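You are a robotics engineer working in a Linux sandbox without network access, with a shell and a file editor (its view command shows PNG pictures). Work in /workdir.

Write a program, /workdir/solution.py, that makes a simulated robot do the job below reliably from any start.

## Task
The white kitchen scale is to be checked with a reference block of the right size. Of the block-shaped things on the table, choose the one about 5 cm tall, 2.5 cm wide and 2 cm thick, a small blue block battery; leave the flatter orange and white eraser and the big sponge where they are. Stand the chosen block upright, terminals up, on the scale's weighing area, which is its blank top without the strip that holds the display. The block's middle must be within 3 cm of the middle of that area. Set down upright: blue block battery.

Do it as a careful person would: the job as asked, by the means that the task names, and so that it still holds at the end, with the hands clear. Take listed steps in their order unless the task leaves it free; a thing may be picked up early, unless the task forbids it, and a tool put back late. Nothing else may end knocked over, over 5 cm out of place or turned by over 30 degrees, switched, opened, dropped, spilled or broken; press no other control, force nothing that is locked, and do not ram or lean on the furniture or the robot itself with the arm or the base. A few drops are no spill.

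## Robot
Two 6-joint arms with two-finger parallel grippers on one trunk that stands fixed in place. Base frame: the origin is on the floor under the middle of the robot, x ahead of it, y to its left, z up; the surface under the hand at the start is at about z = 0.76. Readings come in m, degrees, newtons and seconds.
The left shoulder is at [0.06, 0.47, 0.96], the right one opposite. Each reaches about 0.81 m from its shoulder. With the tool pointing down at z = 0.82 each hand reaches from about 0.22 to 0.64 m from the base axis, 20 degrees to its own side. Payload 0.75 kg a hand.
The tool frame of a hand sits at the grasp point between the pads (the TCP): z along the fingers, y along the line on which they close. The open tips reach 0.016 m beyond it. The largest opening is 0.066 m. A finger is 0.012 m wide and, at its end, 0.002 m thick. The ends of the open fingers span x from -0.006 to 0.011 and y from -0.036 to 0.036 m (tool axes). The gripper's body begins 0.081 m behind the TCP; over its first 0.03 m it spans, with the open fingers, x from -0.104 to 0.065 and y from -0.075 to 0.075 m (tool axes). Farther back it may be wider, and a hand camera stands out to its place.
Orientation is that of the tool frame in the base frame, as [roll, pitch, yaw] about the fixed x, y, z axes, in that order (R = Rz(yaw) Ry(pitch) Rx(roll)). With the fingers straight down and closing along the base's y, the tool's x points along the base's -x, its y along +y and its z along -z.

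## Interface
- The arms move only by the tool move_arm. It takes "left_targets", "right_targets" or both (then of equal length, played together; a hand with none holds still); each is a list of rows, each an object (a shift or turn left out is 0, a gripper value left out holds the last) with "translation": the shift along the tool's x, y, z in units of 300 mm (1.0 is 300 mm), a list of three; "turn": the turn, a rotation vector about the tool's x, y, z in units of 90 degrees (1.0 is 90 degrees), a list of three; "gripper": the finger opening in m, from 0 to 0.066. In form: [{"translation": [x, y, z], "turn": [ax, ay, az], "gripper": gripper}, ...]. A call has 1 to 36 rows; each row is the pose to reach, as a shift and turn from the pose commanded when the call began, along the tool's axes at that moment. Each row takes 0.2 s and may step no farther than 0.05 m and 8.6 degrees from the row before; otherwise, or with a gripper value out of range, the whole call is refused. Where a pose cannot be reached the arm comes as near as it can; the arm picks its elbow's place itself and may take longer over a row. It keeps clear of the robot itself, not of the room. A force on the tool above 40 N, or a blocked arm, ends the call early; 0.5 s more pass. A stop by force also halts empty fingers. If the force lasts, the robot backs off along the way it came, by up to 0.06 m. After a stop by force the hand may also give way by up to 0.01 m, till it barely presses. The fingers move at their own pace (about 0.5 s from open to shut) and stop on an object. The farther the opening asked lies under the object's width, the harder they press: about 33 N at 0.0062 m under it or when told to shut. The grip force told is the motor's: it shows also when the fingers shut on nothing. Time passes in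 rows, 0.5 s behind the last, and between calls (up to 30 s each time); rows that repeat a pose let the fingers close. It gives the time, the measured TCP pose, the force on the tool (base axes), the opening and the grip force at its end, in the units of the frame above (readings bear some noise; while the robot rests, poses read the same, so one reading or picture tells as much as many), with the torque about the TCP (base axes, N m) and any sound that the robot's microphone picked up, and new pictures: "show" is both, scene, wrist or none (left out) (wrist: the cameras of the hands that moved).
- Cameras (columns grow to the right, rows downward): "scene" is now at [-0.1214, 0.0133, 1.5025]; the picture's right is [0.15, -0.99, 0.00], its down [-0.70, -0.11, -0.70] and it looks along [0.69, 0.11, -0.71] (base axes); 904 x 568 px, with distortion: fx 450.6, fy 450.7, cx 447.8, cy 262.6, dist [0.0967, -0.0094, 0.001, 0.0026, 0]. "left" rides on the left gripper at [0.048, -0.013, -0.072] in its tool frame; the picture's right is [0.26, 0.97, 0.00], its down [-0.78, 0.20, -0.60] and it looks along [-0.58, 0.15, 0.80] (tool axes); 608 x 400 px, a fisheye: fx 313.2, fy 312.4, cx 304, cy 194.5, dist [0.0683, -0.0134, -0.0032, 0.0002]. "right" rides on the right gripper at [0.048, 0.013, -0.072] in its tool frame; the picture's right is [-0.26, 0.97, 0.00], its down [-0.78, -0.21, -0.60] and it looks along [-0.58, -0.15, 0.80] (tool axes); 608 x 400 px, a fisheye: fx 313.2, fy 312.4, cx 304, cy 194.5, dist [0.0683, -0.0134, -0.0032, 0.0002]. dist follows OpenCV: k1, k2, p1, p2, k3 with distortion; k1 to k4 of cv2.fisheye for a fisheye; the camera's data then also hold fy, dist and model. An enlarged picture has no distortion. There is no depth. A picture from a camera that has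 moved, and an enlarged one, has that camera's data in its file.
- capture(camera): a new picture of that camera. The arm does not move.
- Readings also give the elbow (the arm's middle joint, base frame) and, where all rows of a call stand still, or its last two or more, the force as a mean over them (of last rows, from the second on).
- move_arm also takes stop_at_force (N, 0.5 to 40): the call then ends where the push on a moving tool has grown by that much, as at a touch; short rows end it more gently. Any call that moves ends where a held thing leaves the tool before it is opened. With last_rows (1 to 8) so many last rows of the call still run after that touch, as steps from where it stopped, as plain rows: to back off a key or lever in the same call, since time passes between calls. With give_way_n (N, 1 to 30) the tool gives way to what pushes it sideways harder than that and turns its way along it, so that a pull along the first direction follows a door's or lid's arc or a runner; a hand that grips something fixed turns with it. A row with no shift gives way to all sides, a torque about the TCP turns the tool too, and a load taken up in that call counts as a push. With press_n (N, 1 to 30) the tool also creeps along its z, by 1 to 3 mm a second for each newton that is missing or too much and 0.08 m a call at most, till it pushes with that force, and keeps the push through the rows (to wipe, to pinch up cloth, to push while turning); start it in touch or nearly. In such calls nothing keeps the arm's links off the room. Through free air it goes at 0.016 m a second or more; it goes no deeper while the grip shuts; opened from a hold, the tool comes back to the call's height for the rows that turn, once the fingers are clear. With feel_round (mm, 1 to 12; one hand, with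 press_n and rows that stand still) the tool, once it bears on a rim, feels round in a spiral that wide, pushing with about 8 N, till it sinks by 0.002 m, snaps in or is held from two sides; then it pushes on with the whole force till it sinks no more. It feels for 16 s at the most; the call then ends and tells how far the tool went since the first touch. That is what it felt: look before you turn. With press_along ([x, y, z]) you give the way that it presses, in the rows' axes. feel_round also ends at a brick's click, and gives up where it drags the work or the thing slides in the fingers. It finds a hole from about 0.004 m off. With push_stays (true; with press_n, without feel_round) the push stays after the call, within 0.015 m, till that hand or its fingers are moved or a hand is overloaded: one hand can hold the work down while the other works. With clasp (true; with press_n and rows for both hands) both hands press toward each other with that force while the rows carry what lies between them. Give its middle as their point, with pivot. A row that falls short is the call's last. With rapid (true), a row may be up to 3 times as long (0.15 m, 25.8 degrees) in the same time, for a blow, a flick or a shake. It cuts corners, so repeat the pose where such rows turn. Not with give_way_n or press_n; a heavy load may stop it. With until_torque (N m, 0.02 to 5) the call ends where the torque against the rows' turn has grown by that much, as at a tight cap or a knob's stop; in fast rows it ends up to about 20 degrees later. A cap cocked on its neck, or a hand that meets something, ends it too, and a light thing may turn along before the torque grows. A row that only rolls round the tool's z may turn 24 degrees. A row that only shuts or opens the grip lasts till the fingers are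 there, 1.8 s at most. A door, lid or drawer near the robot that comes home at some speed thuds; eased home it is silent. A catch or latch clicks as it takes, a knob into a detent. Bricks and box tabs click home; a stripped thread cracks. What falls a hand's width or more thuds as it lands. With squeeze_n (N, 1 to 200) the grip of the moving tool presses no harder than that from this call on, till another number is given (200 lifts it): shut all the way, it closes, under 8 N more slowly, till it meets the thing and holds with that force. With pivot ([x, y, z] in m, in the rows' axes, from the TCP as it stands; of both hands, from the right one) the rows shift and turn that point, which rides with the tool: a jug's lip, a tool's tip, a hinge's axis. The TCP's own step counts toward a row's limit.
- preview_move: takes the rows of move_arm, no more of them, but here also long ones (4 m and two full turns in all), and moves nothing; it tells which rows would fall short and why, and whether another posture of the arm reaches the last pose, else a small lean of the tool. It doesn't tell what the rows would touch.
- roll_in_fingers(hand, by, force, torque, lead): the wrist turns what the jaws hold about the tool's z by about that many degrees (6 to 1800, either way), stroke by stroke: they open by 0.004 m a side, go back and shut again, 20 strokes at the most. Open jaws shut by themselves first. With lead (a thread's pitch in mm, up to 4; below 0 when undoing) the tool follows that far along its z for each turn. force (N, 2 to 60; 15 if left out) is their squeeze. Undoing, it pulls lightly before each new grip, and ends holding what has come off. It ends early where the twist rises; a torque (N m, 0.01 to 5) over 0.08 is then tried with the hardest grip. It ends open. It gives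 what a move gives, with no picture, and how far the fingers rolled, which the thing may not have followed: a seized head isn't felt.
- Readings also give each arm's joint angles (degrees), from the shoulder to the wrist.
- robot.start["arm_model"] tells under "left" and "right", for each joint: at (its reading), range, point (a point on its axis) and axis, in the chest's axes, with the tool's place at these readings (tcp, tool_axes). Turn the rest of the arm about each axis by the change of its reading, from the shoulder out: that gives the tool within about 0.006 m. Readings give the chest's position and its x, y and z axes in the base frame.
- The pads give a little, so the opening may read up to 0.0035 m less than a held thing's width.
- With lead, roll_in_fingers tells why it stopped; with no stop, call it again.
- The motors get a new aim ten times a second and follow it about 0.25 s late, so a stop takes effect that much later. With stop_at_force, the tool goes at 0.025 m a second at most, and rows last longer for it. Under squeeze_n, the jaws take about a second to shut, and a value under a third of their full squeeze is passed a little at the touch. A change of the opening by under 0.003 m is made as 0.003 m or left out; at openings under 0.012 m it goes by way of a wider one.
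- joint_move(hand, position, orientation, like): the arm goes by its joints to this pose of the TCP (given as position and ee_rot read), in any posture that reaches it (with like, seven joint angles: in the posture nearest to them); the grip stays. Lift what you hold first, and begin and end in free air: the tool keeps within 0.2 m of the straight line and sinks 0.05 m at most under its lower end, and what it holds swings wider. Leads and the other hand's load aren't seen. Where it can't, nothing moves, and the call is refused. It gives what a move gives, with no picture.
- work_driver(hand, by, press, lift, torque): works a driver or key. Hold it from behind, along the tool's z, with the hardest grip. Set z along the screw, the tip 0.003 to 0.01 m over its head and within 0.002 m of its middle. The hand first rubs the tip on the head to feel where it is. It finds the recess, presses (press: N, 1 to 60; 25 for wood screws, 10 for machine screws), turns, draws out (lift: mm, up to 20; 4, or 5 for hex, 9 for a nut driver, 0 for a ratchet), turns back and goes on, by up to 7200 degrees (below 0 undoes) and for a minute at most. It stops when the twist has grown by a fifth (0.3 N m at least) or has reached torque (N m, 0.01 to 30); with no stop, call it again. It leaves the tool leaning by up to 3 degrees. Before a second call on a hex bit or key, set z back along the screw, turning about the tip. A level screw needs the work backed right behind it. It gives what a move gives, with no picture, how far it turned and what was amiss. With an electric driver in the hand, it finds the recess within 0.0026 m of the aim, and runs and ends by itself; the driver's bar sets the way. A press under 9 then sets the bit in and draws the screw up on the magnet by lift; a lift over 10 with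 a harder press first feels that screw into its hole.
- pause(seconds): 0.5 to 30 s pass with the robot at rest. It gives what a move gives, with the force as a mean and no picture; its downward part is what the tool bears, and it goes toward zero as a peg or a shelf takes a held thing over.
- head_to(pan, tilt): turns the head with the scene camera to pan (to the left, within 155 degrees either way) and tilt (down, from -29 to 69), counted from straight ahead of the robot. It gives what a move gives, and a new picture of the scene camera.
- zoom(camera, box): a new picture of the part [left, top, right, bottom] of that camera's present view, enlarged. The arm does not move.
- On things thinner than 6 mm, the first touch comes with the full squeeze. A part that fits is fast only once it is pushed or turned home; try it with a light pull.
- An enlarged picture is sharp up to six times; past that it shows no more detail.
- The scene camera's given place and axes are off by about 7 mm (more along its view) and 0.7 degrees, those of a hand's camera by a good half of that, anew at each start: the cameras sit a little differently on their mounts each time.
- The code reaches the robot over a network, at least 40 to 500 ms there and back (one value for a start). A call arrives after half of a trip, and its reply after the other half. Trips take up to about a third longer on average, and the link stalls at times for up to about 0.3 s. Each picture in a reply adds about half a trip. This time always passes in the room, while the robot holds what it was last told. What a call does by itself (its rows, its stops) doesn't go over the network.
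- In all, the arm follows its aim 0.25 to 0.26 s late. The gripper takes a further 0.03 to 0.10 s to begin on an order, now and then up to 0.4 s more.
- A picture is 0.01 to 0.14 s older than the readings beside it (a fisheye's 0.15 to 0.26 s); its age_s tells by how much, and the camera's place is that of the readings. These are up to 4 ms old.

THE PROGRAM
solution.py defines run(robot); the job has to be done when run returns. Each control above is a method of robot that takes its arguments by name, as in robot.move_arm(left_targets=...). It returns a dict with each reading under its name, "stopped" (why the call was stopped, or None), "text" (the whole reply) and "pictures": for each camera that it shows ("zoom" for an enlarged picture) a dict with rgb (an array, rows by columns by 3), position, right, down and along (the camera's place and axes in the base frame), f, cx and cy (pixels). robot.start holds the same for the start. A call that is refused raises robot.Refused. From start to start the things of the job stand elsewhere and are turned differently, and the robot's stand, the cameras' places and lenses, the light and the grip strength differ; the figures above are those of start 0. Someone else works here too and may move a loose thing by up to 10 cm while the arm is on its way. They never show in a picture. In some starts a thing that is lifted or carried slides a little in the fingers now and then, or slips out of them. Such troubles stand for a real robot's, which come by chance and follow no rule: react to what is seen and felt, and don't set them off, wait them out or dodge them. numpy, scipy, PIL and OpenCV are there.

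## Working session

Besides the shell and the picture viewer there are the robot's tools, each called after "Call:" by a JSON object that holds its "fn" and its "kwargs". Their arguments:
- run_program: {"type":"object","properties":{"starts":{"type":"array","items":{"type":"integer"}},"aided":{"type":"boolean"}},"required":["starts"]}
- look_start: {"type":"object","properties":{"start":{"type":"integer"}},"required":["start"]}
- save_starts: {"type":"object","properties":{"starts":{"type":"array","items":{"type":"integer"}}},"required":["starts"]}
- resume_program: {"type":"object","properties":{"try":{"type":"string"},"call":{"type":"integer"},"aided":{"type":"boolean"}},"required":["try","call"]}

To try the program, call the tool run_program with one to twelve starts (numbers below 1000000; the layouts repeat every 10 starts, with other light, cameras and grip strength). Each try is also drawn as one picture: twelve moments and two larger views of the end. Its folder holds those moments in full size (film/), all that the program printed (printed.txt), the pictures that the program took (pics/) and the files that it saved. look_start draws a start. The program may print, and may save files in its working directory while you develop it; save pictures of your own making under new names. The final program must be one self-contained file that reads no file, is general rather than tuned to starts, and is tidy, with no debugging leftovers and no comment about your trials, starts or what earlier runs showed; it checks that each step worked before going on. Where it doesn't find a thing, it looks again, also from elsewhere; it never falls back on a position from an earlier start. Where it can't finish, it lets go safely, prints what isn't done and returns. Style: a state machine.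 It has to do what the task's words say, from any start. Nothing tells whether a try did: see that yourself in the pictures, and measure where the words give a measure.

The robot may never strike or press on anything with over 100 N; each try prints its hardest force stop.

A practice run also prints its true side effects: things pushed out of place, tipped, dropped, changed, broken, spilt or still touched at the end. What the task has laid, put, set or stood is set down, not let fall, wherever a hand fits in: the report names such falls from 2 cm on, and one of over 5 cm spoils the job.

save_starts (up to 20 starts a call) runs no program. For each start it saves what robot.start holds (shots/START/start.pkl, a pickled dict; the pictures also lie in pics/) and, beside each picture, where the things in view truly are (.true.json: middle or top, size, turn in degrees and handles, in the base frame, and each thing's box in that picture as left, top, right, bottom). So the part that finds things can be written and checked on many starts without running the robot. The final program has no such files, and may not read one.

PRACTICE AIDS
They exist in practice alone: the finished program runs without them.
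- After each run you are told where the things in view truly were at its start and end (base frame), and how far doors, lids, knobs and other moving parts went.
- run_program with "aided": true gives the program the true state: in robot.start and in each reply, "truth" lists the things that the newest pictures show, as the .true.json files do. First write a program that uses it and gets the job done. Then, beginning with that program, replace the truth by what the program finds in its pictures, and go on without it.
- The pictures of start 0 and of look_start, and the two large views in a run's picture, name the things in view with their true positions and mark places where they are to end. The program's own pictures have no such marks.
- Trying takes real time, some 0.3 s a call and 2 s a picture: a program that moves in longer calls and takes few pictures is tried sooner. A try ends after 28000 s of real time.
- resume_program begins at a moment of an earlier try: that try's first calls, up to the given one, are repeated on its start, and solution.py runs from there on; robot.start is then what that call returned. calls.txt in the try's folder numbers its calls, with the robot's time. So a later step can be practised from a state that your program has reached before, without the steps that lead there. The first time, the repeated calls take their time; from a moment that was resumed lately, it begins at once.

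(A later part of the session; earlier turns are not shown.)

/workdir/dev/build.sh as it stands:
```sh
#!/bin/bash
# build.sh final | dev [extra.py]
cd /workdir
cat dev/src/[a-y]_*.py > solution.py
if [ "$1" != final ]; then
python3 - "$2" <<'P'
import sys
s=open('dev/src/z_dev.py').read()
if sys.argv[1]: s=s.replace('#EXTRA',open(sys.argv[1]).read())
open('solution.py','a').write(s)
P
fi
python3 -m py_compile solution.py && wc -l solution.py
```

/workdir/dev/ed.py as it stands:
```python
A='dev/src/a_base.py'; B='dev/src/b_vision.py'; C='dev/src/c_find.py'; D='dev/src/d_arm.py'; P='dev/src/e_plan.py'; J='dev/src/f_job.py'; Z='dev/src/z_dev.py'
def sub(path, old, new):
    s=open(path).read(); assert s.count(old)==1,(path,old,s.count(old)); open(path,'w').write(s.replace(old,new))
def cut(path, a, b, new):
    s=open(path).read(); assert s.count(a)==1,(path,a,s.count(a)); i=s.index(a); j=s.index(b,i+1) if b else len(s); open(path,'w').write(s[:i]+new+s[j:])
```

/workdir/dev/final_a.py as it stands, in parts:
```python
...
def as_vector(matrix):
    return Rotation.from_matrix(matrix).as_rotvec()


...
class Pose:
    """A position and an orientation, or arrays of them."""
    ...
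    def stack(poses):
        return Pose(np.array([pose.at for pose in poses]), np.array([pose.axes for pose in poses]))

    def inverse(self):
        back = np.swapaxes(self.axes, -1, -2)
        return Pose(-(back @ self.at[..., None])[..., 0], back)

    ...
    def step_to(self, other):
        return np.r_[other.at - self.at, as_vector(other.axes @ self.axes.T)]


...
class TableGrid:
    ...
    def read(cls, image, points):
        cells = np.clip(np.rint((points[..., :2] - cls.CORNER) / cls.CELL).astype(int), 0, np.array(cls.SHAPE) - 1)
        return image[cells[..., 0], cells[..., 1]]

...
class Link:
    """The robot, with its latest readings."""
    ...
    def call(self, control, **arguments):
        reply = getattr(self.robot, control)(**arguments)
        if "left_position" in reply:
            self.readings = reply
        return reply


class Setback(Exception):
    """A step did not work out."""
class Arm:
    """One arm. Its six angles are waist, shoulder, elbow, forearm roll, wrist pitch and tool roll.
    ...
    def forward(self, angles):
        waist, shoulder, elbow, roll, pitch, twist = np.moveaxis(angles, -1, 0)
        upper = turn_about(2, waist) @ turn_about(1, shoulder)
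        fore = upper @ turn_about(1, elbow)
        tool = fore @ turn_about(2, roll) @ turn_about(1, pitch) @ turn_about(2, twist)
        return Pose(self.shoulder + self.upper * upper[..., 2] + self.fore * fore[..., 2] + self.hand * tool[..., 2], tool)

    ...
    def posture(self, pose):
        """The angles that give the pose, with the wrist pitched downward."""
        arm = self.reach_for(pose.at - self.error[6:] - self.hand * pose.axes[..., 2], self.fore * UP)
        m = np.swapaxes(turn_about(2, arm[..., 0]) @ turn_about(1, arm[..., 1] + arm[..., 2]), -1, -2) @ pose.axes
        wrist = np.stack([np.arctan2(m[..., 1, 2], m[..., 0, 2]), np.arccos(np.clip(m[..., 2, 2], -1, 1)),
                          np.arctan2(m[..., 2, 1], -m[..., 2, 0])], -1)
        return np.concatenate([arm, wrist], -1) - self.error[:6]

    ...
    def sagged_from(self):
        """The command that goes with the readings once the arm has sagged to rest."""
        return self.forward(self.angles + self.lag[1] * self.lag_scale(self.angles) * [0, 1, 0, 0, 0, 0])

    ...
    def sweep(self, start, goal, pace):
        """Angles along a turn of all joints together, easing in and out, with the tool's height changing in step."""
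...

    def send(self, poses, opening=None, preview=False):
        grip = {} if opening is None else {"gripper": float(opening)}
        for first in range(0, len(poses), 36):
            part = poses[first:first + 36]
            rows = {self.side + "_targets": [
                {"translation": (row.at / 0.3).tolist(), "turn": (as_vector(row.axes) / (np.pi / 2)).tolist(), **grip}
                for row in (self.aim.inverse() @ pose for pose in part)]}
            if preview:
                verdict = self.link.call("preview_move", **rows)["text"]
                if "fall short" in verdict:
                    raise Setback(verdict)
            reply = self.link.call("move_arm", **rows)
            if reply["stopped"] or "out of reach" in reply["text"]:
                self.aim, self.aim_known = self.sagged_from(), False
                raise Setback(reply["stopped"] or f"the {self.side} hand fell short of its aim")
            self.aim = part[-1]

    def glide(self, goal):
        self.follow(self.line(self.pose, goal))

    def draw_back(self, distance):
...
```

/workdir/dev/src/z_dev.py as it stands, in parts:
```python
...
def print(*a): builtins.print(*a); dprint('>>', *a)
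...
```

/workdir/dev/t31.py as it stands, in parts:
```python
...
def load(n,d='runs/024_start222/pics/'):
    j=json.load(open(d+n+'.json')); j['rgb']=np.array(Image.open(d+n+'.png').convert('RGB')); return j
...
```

```bash
cd /workdir; python3 dev/sum.py 027
```

```text
== 027_start141
  judge 4.6 [426, 164, 783] x85 z[-0.01, -0.0, 1.0] T[0.42, 0.166, 0.784] y85.0 t0
  grip left [-47, 62, 57, 18, 83, -140] tilt 30 cam-low w 17 at [0. 0. 3.] 0.0166 [0.422, 0.166, 0.784] y84.0 t1
   STAGED slide [ 0.6  1.5 19.8] [ -0.1 -25.   -0.2] late look
   [-41, 45, 73, 5, 60, -75] touch want 807 got 805 10 steps Fz [6, 5, 10, 9, 6] T[0.431, 0.159, 0.785] y29.0 t2
  judge 90.1 [437, 157, 783] x31 z[-0.0, 0.0, 1.0] T[0.431, 0.159, 0.784] y29.0 t0
  grip left [-50, 51, 82, 37, 50, 71] tilt 30 mount-low w 17 at [0. 0. 3.] 0.0166 [0.432, 0.159, 0.784] y29.0 t0
   [-58, 66, 42, 20, 52, 130] touch want 800 got 805 6 steps Fz [4, 6, 5, 6, 2] T[0.439, -0.05, 0.803] y-21.0 t2
  judge 140.3 [447, -48, 801] x-21 z[-0.0, 0.0, 1.0] T[0.439, -0.05, 0.802] y-21.0 t0
   >> Done: the battery stands upright, 1 mm from the middle of the weighing area.
   surv judg plan cali plan appr line clos grip carr carr carr set_ with surv judg plan appr line clos grip carr carr set_ with surv judg fini
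== 027_start142
  judge 4.7 [503, 107, 783] x-165 z[-0.01, 0.01, 1.0] T[0.507, 0.115, 0.784] y-164.0 t0
  grip left [-51, 60, 69, 57, 48, -112] tilt 45 cam-low w 17 at [ 0.  0. 10.] 0.0166 [0.508, 0.111, 0.784] y-165.0 t0
   STAGED slide [-2.3  1.3 16.1] [  0.2 -35.1  -0.1] late look
   [-51, 49, 69, -6, 48, 6] touch want 803 got 808 7 steps Fz [2, 6, 6, 6, 2] T[0.395, 0.024, 0.785] y120.0 t5
  judge 89.1 [392, 17, 783] x121 z[-0.0, 0.01, 1.0] T[0.394, 0.025, 0.784] y120.0 t0
  grip right [47, 71, 38, 32, 67, -94] tilt 29 cam-low w 17 at [0. 0. 3.] 0.0167 [0.398, 0.028, 0.784] y121.0 t0
   >> Setback in carry: stopped in row 4 (right hand): the held thing left the tool; the commanded pose is now the measured one
  judge 130.4 [443, 90, 768] x-180 z[0.0, -1.0, -0.0] T[0.446, 0.097, 0.769] y179.0 t90
  grip right [47, 75, 39, 48, 41, -79] tilt 45 cam-low w 26 at [ 0.  -9.9 12.9] 0.0256 [0.448, 0.098, 0.769] y179.0 t90
   >> Setback in carry: stopped in row 6 (right hand): the held thing left the tool; the commanded pose is now the measured one
  judge 163.7 [435, 74, 768] x176 z[-0.07, -1.0, 0.0] T[0.437, 0.081, 0.769] y175.0 t90
  grip right [47, 69, 51, 54, 34, -83] tilt 45 cam-low w 26 at [ 0.  -9.9 12.9] 0.0256 [0.439, 0.081, 0.769] y175.0 t90
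   >> Setback in carry: stopped in row 8 (right hand): the held thing left the tool; the commanded pose is now the measured one
  judge 195.9 [430, 69, 768] x-134 z[-0.72, 0.69, 0.0] T[0.431, 0.078, 0.769] y-135.0 t90
  grip left [-45, 60, 57, -3, 63, -6] tilt 0 mount-low w 26 at [ 0. 10.  3.] 0.0257 [0.435, 0.08, 0.769] y-135.0 t90
   [-46, 60, 52, -2, 69, -81] touch want 778 got 780 8 steps Fz [3, 4, 8, 11, 5] T[0.436, 0.075, 0.769] y-61.0 t91
  judge 250.3 [436, 68, 768] x-61 z[-0.88, -0.48, 0.0] T[0.436, 0.075, 0.769] y-61.0 t90
   >> Setback in approach: right hand would fall short: row 32, 33, 34, 35, 36 (row 32: joint 2 at its end (1 is at the shoulder); short by 0.017 m and 238.0 degrees; anothe
  judge 256.1 [436, 68, 768] x-61 z[-0.88, -0.48, 0.0] T[0.436, 0.075, 0.769] y-61.0 t90
  grip right [62, 66, 56, -55, 30, 70] tilt 45 cam-low w 26 at [ 0.   9.9 12.9] 0.0256 [0.439, 0.072, 0.769] y-61.0 t90
   [25, 55, 60, 37, 79, 57] touch want 810 got 811 9 steps Fz [4, 6, 6, 12, 5] T[0.448, -0.149, 0.803] y-141.0 t8
  judge 320.2 [450, -157, 801] x-142 z[-0.0, 0.01, 1.0] T[0.449, -0.15, 0.802] y-142.0 t0
   >> Done: the battery stands upright, 10 mm from the middle of the weighing area.
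   surv judg plan cali plan appr line clos grip carr carr carr set_ with surv judg plan cali plan appr line clos grip carr carr reco with surv judg plan appr line clos grip carr reco with surv judg plan appr line clos grip carr reco with surv judg plan appr line clos grip carr carr set_ with surv judg plan appr reco with surv judg plan appr line clos grip carr carr carr set_ with surv judg fini
== 027_start146
  judge 5.1 [443, 92, 783] x137 z[-0.0, -0.01, 1.0] T[0.46, 0.092, 0.784] y137.0 t0
  grip right [56, 72, 40, -14, 32, 18] tilt 38 cam-low w 26 at [0. 0. 3.] 0.0254 [0.462, 0.092, 0.785] y136.0 t1
   STAGED failed the way is out of the arm's reach
   >> Setback in grip: the way is out of the arm's reach
  judge 49.5 [445, 93, 783] x135 z[-0.0, -0.01, 1.0] T[0.462, 0.092, 0.784] y135.0 t0
  grip right [56, 73, 38, -14, 33, 19] tilt 38 cam-low w 26 at [0. 0. 3.] 0.0254 [0.464, 0.091, 0.784] y135.0 t0
   [53, 59, 57, -35, 84, 123] touch want 803 got 806 7 steps Fz [3, 5, 6, 8, 3] T[0.436, -0.146, 0.803] y31.0 t3
  judge 108.9 [416, -141, 801] x29 z[-0.01, -0.0, 1.0] T[0.437, -0.146, 0.802] y30.0 t0
   >> Done: the battery stands upright, 4 mm from the middle of the weighing area.
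   surv judg plan cali plan appr line clos grip reco with surv judg plan appr line clos grip carr carr set_ with surv judg fini
== 027_start147
  judge 5.3 [517, 222, 783] x-22 z[0.0, 0.0, 1.0] T[0.506, 0.204, 0.784] y-19.0 t0
  grip left [-17, 61, 62, -41, 70, 115] tilt 38 cam-low w 26 at [0. 0. 3.] 0.0254 [0.499, 0.207, 0.784] y-23.0 t0
   STAGED slide [-5.2  3.5 20.2] [  0.3 -49.9   0.1] late look
   >> Setback in carry: stopped in row 16 (left hand): the held thing left the tool; the commanded pose is now the measured one
  judge 68.9 [456, 53, 768] x102 z[-0.98, -0.2, -0.0] T[0.445, 0.04, 0.769] y102.0 t90
  grip left [-62, 66, 59, 57, 59, -106] tilt 45 cam-low w 26 at [ 0.  -9.9 12.9] 0.0254 [0.447, 0.035, 0.769] y103.0 t90
   [-40, 51, 65, -20, 56, -118] touch want 804 got 805 9 steps Fz [6, 8, 11, 12, 7] T[0.44, 0.051, 0.785] y180.0 t13
  judge 150.2 [448, 57, 783] x179 z[0.0, -0.0, 1.0] T[0.44, 0.044, 0.784] y180.0 t0
  grip left [-58, 60, 65, 49, 47, -89] tilt 37 cam-low w 17 at [0. 0. 3.] 0.0166 [0.44, 0.038, 0.784] y-180.0 t0
   [-57, 68, 38, 7, 41, -10] touch want 803 got 801 10 steps Fz [5, 6, 7, 9, 3] T[0.438, -0.103, 0.802] y130.0 t0
  judge 207.7 [446, -92, 801] x129 z[0.0, -0.0, 1.0] T[0.438, -0.103, 0.802] y130.0 t0
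   >> Done: the battery stands upright, 3 mm from the middle of the weighing area.
   surv judg plan cali plan appr line clos grip carr reco with surv judg plan appr line clos grip carr carr carr carr set_ with surv judg plan appr line clos grip carr carr set_ with surv judg fini
== 027_start148
  judge 4.8 [485, 208, 783] x155 z[-0.0, -0.0, 1.0] T[0.494, 0.203, 0.784] y155.0 t0
  grip left [-20, 57, 68, -34, 62, 112] tilt 30 cam-low w 26 at [0. 0. 3.] 0.0255 [0.49, 0.205, 0.784] y154.0 t0
   STAGED slide [ 0.4  2.3 18.5] [ -0.1 -34.8   0.5] early look
   STAGED seen [ 3.6 -0.4 16.7] [ -0.  -31.3  -0. ] T[0.489, 0.199, 0.817] y154.0 t35
   [-34, 47, 70, 1, 60, 145] touch want 800 got 803 8 steps Fz [4, 6, 7, 10, 3] T[0.478, 0.2, 0.785] y89.0 t3
  judge 89.0 [468, 205, 783] x88 z[0.0, -0.0, 1.0] T[0.477, 0.2, 0.784] y89.0 t0
  grip left [-23, 49, 83, -41, 43, -83] tilt 30 mount-low w 17 at [0. 0. 3.] 0.0165 [0.478, 0.2, 0.784] y91.0 t0
   [-48, 65, 43, -24, 51, -128] touch want 802 got 803 9 steps Fz [4, 5, 7, 8, 4] T[0.436, -0.049, 0.802] y92.0 t1
  judge 143.5 [425, -45, 801] x84 z[-0.0, 0.0, 1.0] T[0.436, -0.05, 0.802] y92.0 t0
   >> Done: the battery stands upright, 3 mm from the middle of the weighing area.
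   surv judg plan cali plan appr line clos grip carr set_ with surv judg plan appr line clos grip carr carr set_ with surv judg fini
== 027_start149
  judge 4.4 [514, 181, 783] x100 z[-0.0, 0.01, 1.0] T[0.507, 0.188, 0.784] y101.0 t0
   >> Setback in approach: the battery seems to have been moved
  judge 36.0 [514, 181, 783] x101 z[0.0, 0.01, 1.0] T[0.507, 0.188, 0.784] y101.0 t0
  grip left [-45, 49, 90, 72, 37, -120] tilt 45 cam-low w 26 at [ 0.   3.5 13.5] 0.0255 [0.508, 0.185, 0.784] y99.0 t0
   STAGED slide [-0.8  1.3  8.1] [  0.2 -25.    0. ] early look
   STAGED seen [-0.4 -0.2  4.3] [ -0.  -21.5  -0. ] T[0.511, 0.185, 0.83] y99.0 t25
   [-46, 53, 63, 7, 42, -26] touch want 800 got 805 7 steps Fz [4, 4, 7, 9, 3] T[0.484, 0.046, 0.785] y59.0 t3
  judge 103.6 [493, 38, 783] x59 z[-0.0, 0.0, 1.0] T[0.485, 0.046, 0.784] y59.0 t0
  grip right [48, 67, 45, 12, 39, -16] tilt 30 cam-low w 17 at [0. 0. 3.] 0.0168 [0.482, 0.049, 0.784] y59.0 t0
   [28, 43, 83, 40, 52, -94] touch want 802 got 803 9 steps Fz [4, 6, 8, 11, 3] T[0.439, -0.145, 0.802] y98.0 t1
  judge 162.1 [446, -153, 801] x99 z[0.0, 0.0, 1.0] T[0.439, -0.145, 0.802] y99.0 t0
   >> Done: the battery stands upright, 5 mm from the middle of the weighing area.
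   surv judg plan cali plan appr reco with surv judg plan appr line clos grip carr set_ with surv judg plan cali plan appr line clos grip carr carr set_ with surv judg fini
```

```bash
cd /workdir; grep -n -B8 -A3 "would fall short" runs/027_start142/out.txt | cut -c1-200; cat > dev/t39.py <<'E'
import sys,pickle; sys.path.insert(0,'dev')
from final_a import *
L=pickle.load(open('runs/027_start142/log.pkl','rb'))
class Rb: start=L[0][3]
arm=Arm(Link(Rb),'right'); home=arm.posture(arm.home)
for q in ([62,66,56,-55,30,70],[62,66,56,-55,30,-110]):
    path=arm.sweep(home,np.radians(q),0.035); P=arm.forward(path)
    print(q,len(path),np.degrees(norm(as_vector((arm.home.inverse()@P).axes),axis=1)).round())
E
python3 dev/t39.py
```

```text
191-[survey] t=250.3 cpu=2.6 left q=[-11, -6, 103, 0, 83, 0] gap=0.0657 bat=None T[0.436, 0.075, 0.769] y-61.0 t90
192-[judge] t=250.3 cpu=0.0 left q=[-11, -6, 103, 0, 83, 0] gap=0.0657 bat=[436, 68, 768] x-61 z[-0.88, -0.48, 0.0] T[0.436, 0.075, 0.769] y-61.0 t90
193-   scale [422, -157, 776] x0 z[0.0, 0.0, 1.0] [0.42, -0.15, 0.769]
194-[plan] t=250.3 cpu=0.1 right q=[11, -6, 103, 0, 84, -1] gap=0.0655 bat=[436, 68, 768] x-61 z[-0.88, -0.48, 0.0] T[0.436, 0.075, 0.769] y-61.0 t90
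195-   tilt 45 mount-low w 26 at [ 0.   9.9 12.9] err [-0.   0.3  0.1 -0.4 -0.6  5.6] [-4.5 -8.8  0.2]
196-     move n=25 z=1025.2 e=[ -64.5 -467.5  197.2] dq=[-54.9 -59.2  31.8  58.3  53.3 101.9]
197-[approach] t=250.3 cpu=0.0 right q=[11, -6, 103, 0, 84, -1] gap=0.0655 bat=[436, 68, 768] x-61 z[-0.88, -0.48, 0.0] T[0.436, 0.075, 0.769] y-61.0 t90
198-   tilt 45 mount-low w 26 at [ 0.   9.9 12.9] err [-0.   0.3  0.1 -0.4 -0.6  5.6] [-4.5 -8.8  0.2]
199:>> Setback in approach: right hand would fall short: row 32, 33, 34, 35, 36 (row 32: joint 2 at its end (1 is at the shoulder); short by 0.017 m and 238.0 degrees; another posture of the arm reach
200-[recover] t=250.3 cpu=0.0 right q=[11, -6, 103, 0, 84, -1] gap=0.0655 bat=[436, 68, 768] x-61 z[-0.88, -0.48, 0.0] T[0.436, 0.075, 0.769] y-61.0 t90
201-[withdraw] t=250.3 cpu=0.0 right q=[11, -6, 103, 0, 84, -1] gap=0.0655 bat=[436, 68, 768] x-61 z[-0.88, -0.48, 0.0] T[0.436, 0.075, 0.769] y-61.0 t90
202-     guesses flat768 [223, 201, 389, 8]
[62, 66, 56, -55, 30, 70] 17 [ 1.  3.  5.  7. 11. 14. 19. 24. 28. 33. 37. 41. 44. 47. 48. 49. 51.]
[62, 66, 56, -55, 30, -110] 23 [  3.   6.  10.  15.  22.  29.  39.  50.  62.  75.  89. 104. 118. 132.
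 145. 157. 167. 176. 177. 171. 166. 163. 159.]
```

```bash
cd /workdir; python3 - <<'E'
exec(open('dev/ed.py').read())
cut(D,'    def send(self, poses','    def glide','''    def send(self, poses, opening=None, preview=False):
        """Commands the poses in calls of at most 36 rows and less than half a turn."""
        grip = {} if opening is None else {"gripper": float(opening)}
        while poses:
            steps = self.aim.inverse() @ Pose.stack(poses[:36])
            shifts, turns = steps.at / 0.3, as_vector(steps.axes) / (np.pi / 2)
            count = np.logical_and.accumulate(norm(turns, axis=1) < 1.85).sum()
            rows = {self.side + "_targets": [{"translation": shifts[k].tolist(), "turn": turns[k].tolist(), **grip}
                                             for k in range(count)]}
            if preview:
                verdict = self.link.call("preview_move", **rows)["text"]
                if "fall short" in verdict:
                    raise Setback(verdict)
            reply = self.link.call("move_arm", **rows)
            if reply["stopped"] or "out of reach" in reply["text"]:
                self.aim, self.aim_known = self.sagged_from(), False
                raise Setback(reply["stopped"] or f"the {self.side} hand fell short of its aim")
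            self.aim, poses = poses[count - 1], poses[count:]

''')
E
dev/build.sh final; awk 'length>124' solution.py; cp solution.py dev/final_b.py; diff dev/final_a.py dev/final_b.py; cat > dev/t40.py <<'E'
import sys,pickle; sys.path.insert(0,'dev')
from final_b import *
L=pickle.load(open('runs/027_start142/log.pkl','rb'))
class Rb:
    start=L[0][3]
    def move_arm(self,**kw): r=kw['right_targets']; print('call',len(r),'rows, last turn',round(norm(r[-1]['turn'])*90)); return {'stopped':None,'text':''}
arm=Arm(Link(Rb()),'right'); home=arm.posture(arm.home); arm.aim=arm.home
path=arm.sweep(home,np.radians([62,66,56,-55,30,-110]),0.01); P=arm.forward(path)
arm.send([P[k] for k in range(len(path))],0.066); print(len(path), norm(arm.aim.step_to(P[-1])))
E
python3 dev/t40.py
```

```text
1378 solution.py
712a713
>         """Commands the poses in calls of at most 36 rows and less than half a turn."""
714,718c715,720
<         for first in range(0, len(poses), 36):
<             part = poses[first:first + 36]
<             rows = {self.side + "_targets": [
<                 {"translation": (row.at / 0.3).tolist(), "turn": (as_vector(row.axes) / (np.pi / 2)).tolist(), **grip}
<                 for row in (self.aim.inverse() @ pose for pose in part)]}
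---
>         while poses:
>             steps = self.aim.inverse() @ Pose.stack(poses[:36])
>             shifts, turns = steps.at / 0.3, as_vector(steps.axes) / (np.pi / 2)
>             count = np.logical_and.accumulate(norm(turns, axis=1) < 1.85).sum()
>             rows = {self.side + "_targets": [{"translation": shifts[k].tolist(), "turn": turns[k].tolist(), **grip}
>                                              for k in range(count)]}
727c729
<             self.aim = part[-1]
---
>             self.aim, poses = poses[count - 1], poses[count:]
773,774c775,776
< CLEARANCE = 0.02  # how far over other things the battery is carried
< HOVER = 0.024  # how far over its place the battery is brought
---
> CLEARANCE = 0.03  # how far over other things the battery is carried: as far as it can slide down in the fingers
> HOVER = 0.032  # how far over its place the battery is brought
873c875
<         postures = arm.posture(Pose.stack([tools.shifted(-0.015 * UP), tools.shifted(0.04 * UP), tools.backed(STANDOFF)]))
---
>         postures = arm.posture(Pose.stack([tools.shifted(-0.015 * UP), tools.shifted(0.05 * UP), tools.backed(STANDOFF)]))
1108c1110
<         """Checks the grip and measures how the battery has slid in it."""
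---
>         """Checks the grip and measures how the battery has slid in it, looking wider while its outline fits poorly."""
1113,1123c1115,1126
<         for wider in (1, 2.5):
<             freedom = spread((0.003 * wider, 0.001, 0.003 * wider), (1, 6 * wider, 1), tool.axes)
<             fits = [block.search(expected, freedom, view, view.blue, 0.003) for block in (BATTERY, MIRRORING_BATTERY)]
<             enough = max(0.5, 0.8 * max(fit.quality for fit in fits))
<             poses = [fit.pose for fit in fits if fit.quality > enough]
<             if poses:
<                 pose = min(poses, key=lambda pose: surprise(expected, pose, freedom))
<                 travel = norm(pose.place(BATTERY_CORNERS) - expected.place(BATTERY_CORNERS), axis=1)
<                 if travel.min() > 0.0022 or travel.max() > 0.006:
<                     self.held = squared_up(tool.inverse() @ pose @ self.at_grip)
<                 return
---
>         freedoms = [spread((0.003 * wider, 0.001, 0.003 * wider), (1, 6 * wider, 1), tool.axes) for wider in (1, 2.5, 4.5)]
>         fits = []
>         for freedom in freedoms:
>             fits += [block.search(expected, freedom, view, view.blue, 0.003) for block in (BATTERY, MIRRORING_BATTERY)]
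>             best = max(fit.quality for fit in fits)
>             if best > 0.88:
>                 break
>         poses = [fit.pose for fit in fits if fit.quality > max(0.5, 0.9 * best)]
>         pose = min(poses, key=lambda pose: surprise(expected, pose, freedoms[0]), default=expected)
>         travel = norm(pose.place(BATTERY_CORNERS) - expected.place(BATTERY_CORNERS), axis=1)
>         if travel.min() > 0.0022 or travel.max() > 0.006:
>             self.held = squared_up(tool.inverse() @ pose @ self.at_grip)
1278c1281,1282
<         self.held = squared_up(tool.inverse() @ self.sighted)
---
>         between = squared_up(tool.inverse() @ self.sighted)
>         self.held = Pose(between.at * [1, 0, 1], between.axes)  # the fingers have centred it
1312c1316,1317
<             if angle_between((self.arm.pose @ self.held).axes[2], self.goal.axes[2]) < 7:
---
>             lean = angle_between((self.arm.pose @ self.held).axes[2], self.goal.axes[2])
>             if lean < 7:
1313a1319,1320
>             if lean > 15:
>                 raise Setback("the battery has turned in the fingers")
call 36 rows, last turn 139
call 21 rows, last turn 63
57 0.0
```

Call:
{"fn": "run_program", "kwargs": {"starts": [300,311,322,333,344,355,366,377,388,399]}}

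```text
start 300: the program ran to its end; ended at 60 s after 48 calls; force stops 0; side effects: none; picture: runs/028_start300/film.png
truly, at the start (base frame, m): block battery middle [0.379, 0.098, 0.784], turned -36.0 degrees; kitchen scale pan top [0.438, -0.05, 0.778], turned -90.0 degrees; kitchen scale tare button middle [0.334, -0.105, 0.779], slid to -0.0 (shut 0.0, open 0.002); kitchen scale middle [0.42, -0.05, 0.769], turned -90.0 degrees; pencil eraser middle [0.37, 0.23, 0.766], turned -90.0 degrees; sponge middle [0.43, 0.35, 0.776]; light bulb card middle [0.59, -0.165, 0.762], turned -57.0 degrees; banana peel card middle [0.595, -0.025, 0.762], turned -59.0 degrees; cracked cup card middle [0.625, -0.095, 0.762], turned -89.0 degrees; teddy card middle [0.588, 0.261, 0.762], turned -92.0 degrees; battery card middle [0.589, 0.292, 0.762], turned -91.0 degrees; tomato card middle [0.622, 0.258, 0.762], turned -105.0 degrees; bottle card middle [0.635, -0.235, 0.762], turned -119.0 degrees; apple core card middle [0.6, -0.3, 0.762], turned -82.0 degrees; toothbrush card middle [0.685, -0.155, 0.762], turned -99.0 degrees
truly, at the end (base frame, m): block battery middle [0.443, -0.05, 0.802], turned -61.0 degrees; kitchen scale pan top [0.438, -0.05, 0.778], turned -90.0 degrees; sponge middle [0.43, 0.35, 0.776]; pencil eraser middle [0.37, 0.23, 0.766], turned -90.0 degrees; battery card middle [0.589, 0.292, 0.762], turned -91.0 degrees; kitchen scale tare button middle [0.334, -0.105, 0.779], slid to -0.0 (shut 0.0, open 0.002); apple core card middle [0.6, -0.3, 0.762], turned -82.0 degrees; teddy card middle [0.588, 0.261, 0.762], turned -92.0 degrees; tomato card middle [0.622, 0.258, 0.762], turned -105.0 degrees; fish bone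 card middle [0.671, -0.426, 0.763], turned -83.0 degrees; plaster card middle [0.671, -0.475, 0.763], turned -89.0 degrees
truly, parts that move: kitchen scale tare button slides from 0 (shut) to 2 (open) mm: -0 at the start, -0 to -0 on the way, -0 at the end
Done: the battery stands upright, 4 mm from the middle of the weighing area.

start 311: the program ran to its end; ended at 76 s after 52 calls; force stops 0; side effects: none; picture: runs/028_start311/film.png
truly, at the start (base frame, m): block battery middle [0.42, 0.166, 0.784], turned 85.0 degrees; kitchen scale pan top [0.438, -0.05, 0.778], turned -90.0 degrees; pencil eraser middle [0.37, 0.23, 0.766], turned -90.0 degrees; kitchen scale tare button middle [0.334, -0.105, 0.779], slid to -0.0 (shut 0.0, open 0.002); sponge middle [0.43, 0.35, 0.776]; kitchen scale middle [0.42, -0.05, 0.769], turned -90.0 degrees; teddy card middle [0.588, 0.261, 0.762], turned -92.0 degrees; battery card middle [0.589, 0.292, 0.762], turned -91.0 degrees; tomato card middle [0.622, 0.258, 0.762], turned -105.0 degrees; banana peel card middle [0.595, -0.025, 0.762], turned -59.0 degrees; light bulb card middle [0.59, -0.165, 0.762], turned -57.0 degrees; cigarette end card middle [0.725, 0.23, 0.762], turned -121.0 degrees
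truly, at the end (base frame, m): block battery middle [0.441, -0.052, 0.802], turned -19.0 degrees; kitchen scale pan top [0.438, -0.05, 0.778], turned -90.0 degrees; sponge middle [0.43, 0.35, 0.776]; pencil eraser middle [0.37, 0.23, 0.766], turned -90.0 degrees; kitchen scale tare button middle [0.334, -0.105, 0.779], slid to -0.0 (shut 0.0, open 0.002); battery card middle [0.589, 0.292, 0.762], turned -91.0 degrees; apple core card middle [0.6, -0.3, 0.762], turned -82.0 degrees; teddy card middle [0.588, 0.261, 0.762], turned -92.0 degrees; tomato card middle [0.622, 0.258, 0.762], turned -105.0 degrees; fish bone card middle [0.671, -0.427, 0.763], turned -83.0 degrees; plaster card middle [0.671, -0.476, 0.763], turned -89.0 degrees
truly, parts that move: kitchen scale tare button slides from 0 (shut) to 2 (open) mm: -0 at the start, -0 to -0 on the way, -0 at the end
Done: the battery stands upright, 3 mm from the middle of the weighing area.

start 322: the program ran to its end; ended at 70 s after 54 calls; force stops 0; side effects: none; picture: runs/028_start322/film.png
truly, at the start (base frame, m): block battery middle [0.507, 0.115, 0.784], turned -164.0 degrees; kitchen scale pan top [0.438, -0.15, 0.778], turned -90.0 degrees; kitchen scale tare button middle [0.334, -0.205, 0.779], slid to -0.0 (shut 0.0, open 0.002); sponge middle [0.43, 0.25, 0.776]; kitchen scale middle [0.42, -0.15, 0.769], turned -90.0 degrees; pencil eraser middle [0.37, 0.13, 0.766], turned -90.0 degrees; light bulb card middle [0.59, -0.265, 0.762], turned -57.0 degrees; battery card middle [0.589, 0.192, 0.762], turned -91.0 degrees; banana peel card middle [0.595, -0.125, 0.762], turned -59.0 degrees; teddy card middle [0.588, 0.161, 0.762], turned -92.0 degrees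; cracked cup card middle [0.625, -0.195, 0.762], turned -89.0 degrees; tomato card middle [0.622, 0.158, 0.762], turned -105.0 degrees; bottle card middle [0.635, -0.335, 0.762], turned -119.0 degrees; apple core card middle [0.6, -0.4, 0.762], turned -82.0 degrees; toothbrush card middle [0.685, -0.255, 0.762], turned -99.0 degrees; pill card middle [0.71, -0.385, 0.762], turned -69.0 degrees
truly, at the end (base frame, m): block battery middle [0.437, -0.153, 0.802], turned 130.0 degrees; kitchen scale pan top [0.438, -0.15, 0.778], turned -90.0 degrees; sponge middle [0.43, 0.25, 0.776]; kitchen scale tare button middle [0.334, -0.205, 0.779], slid to -0.0 (shut 0.0, open 0.002); kitchen scale middle [0.42, -0.15, 0.769], turned -90.0 degrees; apple core card middle [0.6, -0.4, 0.762], turned -82.0 degrees; pencil eraser middle [0.37, 0.13, 0.766], turned -90.0 degrees; light bulb card middle [0.59, -0.265, 0.762], turned -57.0 degrees; bottle card middle [0.635, -0.335, 0.762], turned -119.0 degrees; battery card middle [0.589, 0.192, 0.762], turned -91.0 degrees
truly, parts that move: kitchen scale tare button slides from 0 (shut) to 2 (open) mm: -0 at the start, -0 to -0 on the way, -0 at the end
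Done: the battery stands upright, 3 mm from the middle of the weighing area.

start 333: the program ran to its end; ended at 76 s after 51 calls; force stops 0; side effects: none; picture: runs/028_start333/film.png
truly, at the start (base frame, m): block battery middle [0.37, 0.125, 0.784], turned 50.0 degrees; kitchen scale pan top [0.438, -0.05, 0.778], turned -90.0 degrees; pencil eraser middle [0.37, 0.23, 0.766], turned -90.0 degrees; kitchen scale tare button middle [0.334, -0.105, 0.779], slid to -0.0 (shut 0.0, open 0.002); sponge middle [0.43, 0.35, 0.776]; kitchen scale middle [0.42, -0.05, 0.769], turned -90.0 degrees; teddy card middle [0.588, 0.261, 0.762], turned -92.0 degrees; battery card middle [0.589, 0.292, 0.762], turned -91.0 degrees; tomato card middle [0.622, 0.258, 0.762], turned -105.0 degrees; banana peel card middle [0.595, -0.025, 0.762], turned -59.0 degrees; light bulb card middle [0.59, -0.165, 0.762], turned -57.0 degrees; cracked cup card middle [0.625, -0.095, 0.762], turned -89.0 degrees; cigarette end card middle [0.725, 0.23, 0.762], turned -121.0 degrees; bottle card middle [0.635, -0.235, 0.762], turned -119.0 degrees; apple core card middle [0.6, -0.3, 0.762], turned -82.0 degrees
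truly, at the end (base frame, m): block battery middle [0.439, -0.044, 0.802], turned -21.0 degrees; kitchen scale pan top [0.438, -0.05, 0.778], turned -90.0 degrees; sponge middle [0.43, 0.35, 0.776]; pencil eraser middle [0.37, 0.23, 0.766], turned -90.0 degrees; battery card middle [0.589, 0.292, 0.762], turned -91.0 degrees; kitchen scale tare button middle [0.334, -0.105, 0.779], slid to -0.0 (shut 0.0, open 0.002); apple core card middle [0.6, -0.3, 0.762], turned -82.0 degrees; teddy card middle [0.588, 0.261, 0.762], turned -92.0 degrees; tomato card middle [0.622, 0.258, 0.762], turned -105.0 degrees; fish bone card middle [0.671, -0.426, 0.763], turned -83.0 degrees; plaster card middle [0.671, -0.475, 0.763], turned -89.0 degrees
truly, parts that move: kitchen scale tare button slides from 0 (shut) to 2 (open) mm: -0 at the start, -0 to -0 on the way, -0 at the end
Done: the battery stands upright, 6 mm from the middle of the weighing area.

start 344: the program ran to its end; ended at 55 s after 49 calls; force stops 0; side effects: none; picture: runs/028_start344/film.png
truly, at the start (base frame, m): block battery middle [0.365, 0.121, 0.784], turned -11.0 degrees; kitchen scale pan top [0.488, -0.05, 0.778], turned -90.0 degrees; pencil eraser middle [0.42, 0.23, 0.766], turned -90.0 degrees; sponge middle [0.48, 0.35, 0.776]; kitchen scale tare button middle [0.384, -0.105, 0.779], slid to -0.0 (shut 0.0, open 0.002); kitchen scale middle [0.47, -0.05, 0.769], turned -90.0 degrees; teddy card middle [0.638, 0.261, 0.762], turned -92.0 degrees; battery card middle [0.639, 0.292, 0.762], turned -91.0 degrees; tomato card middle [0.672, 0.258, 0.762], turned -105.0 degrees; banana peel card middle [0.645, -0.025, 0.762], turned -59.0 degrees
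truly, at the end (base frame, m): block battery middle [0.482, -0.047, 0.802], turned -41.0 degrees; kitchen scale pan top [0.488, -0.05, 0.778], turned -90.0 degrees; sponge middle [0.48, 0.35, 0.776]; pencil eraser middle [0.42, 0.23, 0.766], turned -90.0 degrees; kitchen scale tare button middle [0.384, -0.105, 0.779], slid to -0.0 (shut 0.0, open 0.002); battery card middle [0.639, 0.292, 0.762], turned -91.0 degrees; apple core card middle [0.65, -0.3, 0.762], turned -82.0 degrees; teddy card middle [0.638, 0.261, 0.762], turned -92.0 degrees
truly, parts that move: kitchen scale tare button slides from 0 (shut) to 2 (open) mm: -0 at the start, -0 to -0 on the way, -0 at the end
Done: the battery stands upright, 7 mm from the middle of the weighing area.

start 355: the program ran to its end; ended at 68 s after 50 calls; force stops 0; side effects: none; picture: runs/028_start355/film.png
truly, at the start (base frame, m): block battery middle [0.421, 0.17, 0.784], turned -112.0 degrees; kitchen scale pan top [0.438, -0.15, 0.778], turned -90.0 degrees; pencil eraser middle [0.37, 0.13, 0.766], turned -90.0 degrees; kitchen scale tare button middle [0.334, -0.205, 0.779], slid to -0.0 (shut 0.0, open 0.002); sponge middle [0.43, 0.25, 0.776]; kitchen scale middle [0.42, -0.15, 0.769], turned -90.0 degrees; teddy card middle [0.588, 0.161, 0.762], turned -92.0 degrees; battery card middle [0.589, 0.192, 0.762], turned -91.0 degrees; tomato card middle [0.622, 0.158, 0.762], turned -105.0 degrees; banana peel card middle [0.595, -0.125, 0.762], turned -59.0 degrees; light bulb card middle [0.59, -0.265, 0.762], turned -57.0 degrees; cracked cup card middle [0.625, -0.195, 0.762], turned -89.0 degrees
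truly, at the end (base frame, m): block battery middle [0.439, -0.154, 0.802], turned 130.0 degrees; kitchen scale pan top [0.438, -0.15, 0.778], turned -90.0 degrees; sponge middle [0.43, 0.25, 0.776]; kitchen scale tare button middle [0.334, -0.205, 0.779], slid to -0.0 (shut 0.0, open 0.002); kitchen scale middle [0.42, -0.15, 0.769], turned -90.0 degrees; apple core card middle [0.6, -0.4, 0.762], turned -82.0 degrees; pencil eraser middle [0.37, 0.13, 0.766], turned -90.0 degrees; light bulb card middle [0.59, -0.265, 0.762], turned -57.0 degrees; bottle card middle [0.635, -0.335, 0.762], turned -119.0 degrees; battery card middle [0.589, 0.192, 0.762], turned -91.0 degrees
truly, parts that move: kitchen scale tare button slides from 0 (shut) to 2 (open) mm: -0 at the start, -0 to -0 on the way, -0 at the end
Done: the battery stands upright, 5 mm from the middle of the weighing area.

start 366: the program ran to its end; ended at 67 s after 53 calls; force stops 0; side effects: none; picture: runs/028_start366/film.png
truly, at the start (base frame, m): block battery middle [0.46, 0.092, 0.784], turned 137.0 degrees; kitchen scale pan top [0.438, -0.15, 0.778], turned -90.0 degrees; kitchen scale tare button middle [0.334, -0.205, 0.779], slid to -0.0 (shut 0.0, open 0.002); kitchen scale middle [0.42, -0.15, 0.769], turned -90.0 degrees; pencil eraser middle [0.37, 0.13, 0.766], turned -90.0 degrees; light bulb card middle [0.59, -0.265, 0.762], turned -57.0 degrees; banana peel card middle [0.595, -0.125, 0.762], turned -59.0 degrees; cracked cup card middle [0.625, -0.195, 0.762], turned -89.0 degrees; sponge middle [0.43, 0.25, 0.776]; bottle card middle [0.635, -0.335, 0.762], turned -119.0 degrees; apple core card middle [0.6, -0.4, 0.762], turned -82.0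 degrees; toothbrush card middle [0.685, -0.255, 0.762], turned -99.0 degrees; teddy card middle [0.588, 0.161, 0.762], turned -92.0 degrees
truly, at the end (base frame, m): block battery middle [0.445, -0.159, 0.802], turned 30.0 degrees; kitchen scale pan top [0.438, -0.15, 0.778], turned -90.0 degrees; sponge middle [0.43, 0.25, 0.776]; kitchen scale tare button middle [0.334, -0.205, 0.779], slid to -0.0 (shut 0.0, open 0.002); kitchen scale middle [0.42, -0.15, 0.769], turned -90.0 degrees; apple core card middle [0.6, -0.4, 0.762], turned -82.0 degrees; pencil eraser middle [0.37, 0.13, 0.766], turned -90.0 degrees; light bulb card middle [0.59, -0.265, 0.762], turned -57.0 degrees; bottle card middle [0.635, -0.335, 0.762], turned -119.0 degrees; battery card middle [0.589, 0.192, 0.762], turned -91.0 degrees
truly, parts that move: kitchen scale tare button slides from 0 (shut) to 2 (open) mm: -0 at the start, -0 to -0 on the way, -0 at the end
Done: the battery stands upright, 12 mm from the middle of the weighing area.

start 377: the program ran to its end; ended at 71 s after 48 calls; force stops 0; side effects: none; picture: runs/028_start377/film.png
truly, at the start (base frame, m): block battery middle [0.506, 0.204, 0.784], turned -19.0 degrees; kitchen scale pan top [0.438, -0.1, 0.778], turned -90.0 degrees; kitchen scale tare button middle [0.334, -0.155, 0.779], slid to -0.0 (shut 0.0, open 0.002); kitchen scale middle [0.42, -0.1, 0.769], turned -90.0 degrees; pencil eraser middle [0.37, 0.18, 0.766], turned -90.0 degrees; sponge middle [0.43, 0.3, 0.776]; banana peel card middle [0.595, -0.075, 0.762], turned -59.0 degrees; teddy card middle [0.588, 0.211, 0.762], turned -92.0 degrees; light bulb card middle [0.59, -0.215, 0.762], turned -57.0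 degrees; battery card middle [0.589, 0.242, 0.762], turned -91.0 degrees
truly, at the end (base frame, m): block battery middle [0.432, -0.103, 0.802], turned 30.0 degrees; kitchen scale pan top [0.438, -0.1, 0.778], turned -90.0 degrees; sponge middle [0.43, 0.3, 0.776]; pencil eraser middle [0.37, 0.18, 0.766], turned -90.0 degrees; kitchen scale tare button middle [0.334, -0.155, 0.779], slid to -0.0 (shut 0.0, open 0.002); apple core card middle [0.6, -0.35, 0.762], turned -82.0 degrees; battery card middle [0.589, 0.242, 0.762], turned -91.0 degrees; kitchen scale middle [0.42, -0.1, 0.769], turned -90.0 degrees; teddy card middle [0.588, 0.211, 0.762], turned -92.0 degrees; light bulb card middle [0.59, -0.215, 0.762], turned -57.0 degrees; bottle card middle [0.635, -0.285, 0.762], turned -119.0 degrees; fish bone card middle [0.671, -0.477, 0.763], turned -83.0 degrees
truly, parts that move: kitchen scale tare button slides from 0 (shut) to 2 (open) mm: -0 at the start, -0 to -0 on the way, -0 at the end
Done: the battery stands upright, 8 mm from the middle of the weighing area.

start 388: the program ran to its end; ended at 85 s after 50 calls; force stops 0; side effects: none; picture: runs/028_start388/film.png
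truly, at the start (base frame, m): block battery middle [0.494, 0.203, 0.784], turned 155.0 degrees; kitchen scale pan top [0.438, -0.05, 0.778], turned -90.0 degrees; kitchen scale tare button middle [0.334, -0.105, 0.779], slid to -0.0 (shut 0.0, open 0.002); kitchen scale middle [0.42, -0.05, 0.769], turned -90.0 degrees; pencil eraser middle [0.37, 0.23, 0.766], turned -90.0 degrees; sponge middle [0.43, 0.35, 0.776]; banana peel card middle [0.595, -0.025, 0.762], turned -59.0 degrees; light bulb card middle [0.59, -0.165, 0.762], turned -57.0 degrees; cracked cup card middle [0.625, -0.095, 0.762], turned -89.0 degrees; bottle card middle [0.635, -0.235, 0.762], turned -119.0 degrees; teddy card middle [0.588, 0.261, 0.762], turned -92.0 degrees; apple core card middle [0.6, -0.3, 0.762], turned -82.0 degrees; battery card middle [0.589, 0.292, 0.762], turned -91.0 degrees; toothbrush card middle [0.685, -0.155, 0.762], turned -99.0 degrees; tomato card middle [0.622, 0.258, 0.762], turned -105.0 degrees
truly, at the end (base frame, m): block battery middle [0.439, -0.046, 0.802], turned -179.0 degrees; kitchen scale pan top [0.438, -0.05, 0.778], turned -90.0 degrees; sponge middle [0.43, 0.35, 0.776]; pencil eraser middle [0.37, 0.23, 0.766], turned -90.0 degrees; kitchen scale tare button middle [0.334, -0.105, 0.779], slid to -0.0 (shut 0.0, open 0.002); battery card middle [0.589, 0.292, 0.762], turned -91.0 degrees; apple core card middle [0.6, -0.3, 0.762], turned -82.0 degrees; teddy card middle [0.588, 0.261, 0.762], turned -92.0 degrees; tomato card middle [0.622, 0.258, 0.762], turned -105.0 degrees; fish bone card middle [0.671, -0.427, 0.763], turned -83.0 degrees; plaster card middle [0.671, -0.476, 0.763], turned -89.0 degrees
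truly, parts that move: kitchen scale tare button slides from 0 (shut) to 2 (open) mm: -0 at the start, -0 to -0 on the way, -0 at the end
Done: the battery stands upright, 3 mm from the middle of the weighing area.

start 399: the program ran to its end; ended at 63 s after 48 calls; force stops 0; side effects: none; picture: runs/028_start399/film.png
truly, at the start (base frame, m): block battery middle [0.507, 0.188, 0.784], turned 101.0 degrees; kitchen scale pan top [0.438, -0.15, 0.778], turned -90.0 degrees; pencil eraser middle [0.37, 0.13, 0.766], turned -90.0 degrees; sponge middle [0.43, 0.25, 0.776]; kitchen scale tare button middle [0.334, -0.205, 0.779], slid to -0.0 (shut 0.0, open 0.002); teddy card middle [0.588, 0.161, 0.762], turned -92.0 degrees; kitchen scale middle [0.42, -0.15, 0.769], turned -90.0 degrees; battery card middle [0.589, 0.192, 0.762], turned -91.0 degrees; tomato card middle [0.622, 0.158, 0.762], turned -105.0 degrees
truly, at the end (base frame, m): block battery middle [0.432, -0.149, 0.802], turned 108.0 degrees; kitchen scale pan top [0.438, -0.15, 0.778], turned -90.0 degrees; sponge middle [0.43, 0.25, 0.776]; kitchen scale tare button middle [0.334, -0.205, 0.779], slid to -0.0 (shut 0.0, open 0.002); kitchen scale middle [0.42, -0.15, 0.769], turned -90.0 degrees; apple core card middle [0.6, -0.4, 0.762], turned -82.0 degrees; pencil eraser middle [0.37, 0.13, 0.766], turned -90.0 degrees; light bulb card middle [0.59, -0.265, 0.762], turned -57.0 degrees; bottle card middle [0.635, -0.335, 0.762], turned -119.0 degrees; battery card middle [0.589, 0.192, 0.762], turned -91.0 degrees
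truly, parts that move: kitchen scale tare button slides from 0 (shut) to 2 (open) mm: -0 at the start, -0 to -0 on the way, -0 at the end
Done: the battery stands upright, 7 mm from the middle of the weighing area.
```

```bash
cd /workdir; cmp solution.py runs/028_start300/solution.py && echo "same file as tried"; python3 - <<'E'
import glob
from PIL import Image, ImageDraw
M=Image.new('RGB',(330*5,215*4))
for i,d in enumerate(sorted(glob.glob('runs/028_start*'))):
    z=sorted(glob.glob(d+'/pics/*_zoom.png'))[-1]
    h=sorted(glob.glob(d+'/pics/*_left.png')+glob.glob(d+'/pics/*_right.png'))[-1]
    for k,f in enumerate((z,h)):
        im=Image.open(f).convert('RGB'); im.thumbnail((328,213)); ImageDraw.Draw(im).text((5,5),d[-3:],fill=(255,0,0)); M.paste(im,((i%5)*330,((i//5)*2+k)*215))
M.save('dev/end028.png')
E
grep -n "open(\|truth\|pickle\|import " solution.py
```

```text
same file as tried
2:from contextlib import suppress
3:from dataclasses import dataclass
4:from itertools import product
6:import cv2
7:import numpy as np
8:from numpy.linalg import norm
9:from scipy.spatial.transform import Rotation
```

View /workdir/dev/end028.png

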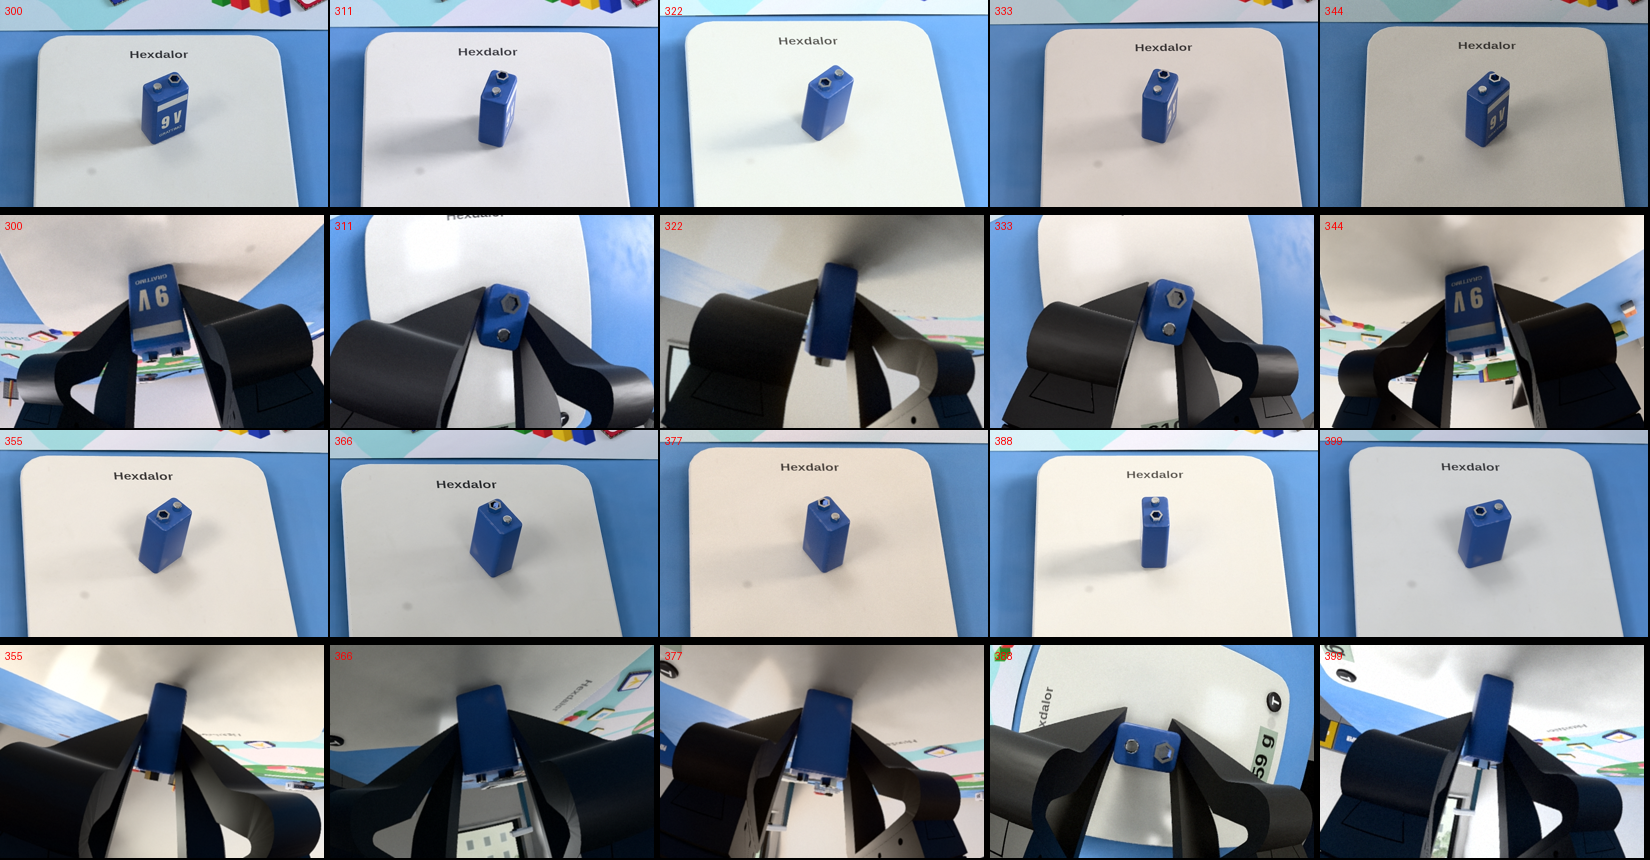

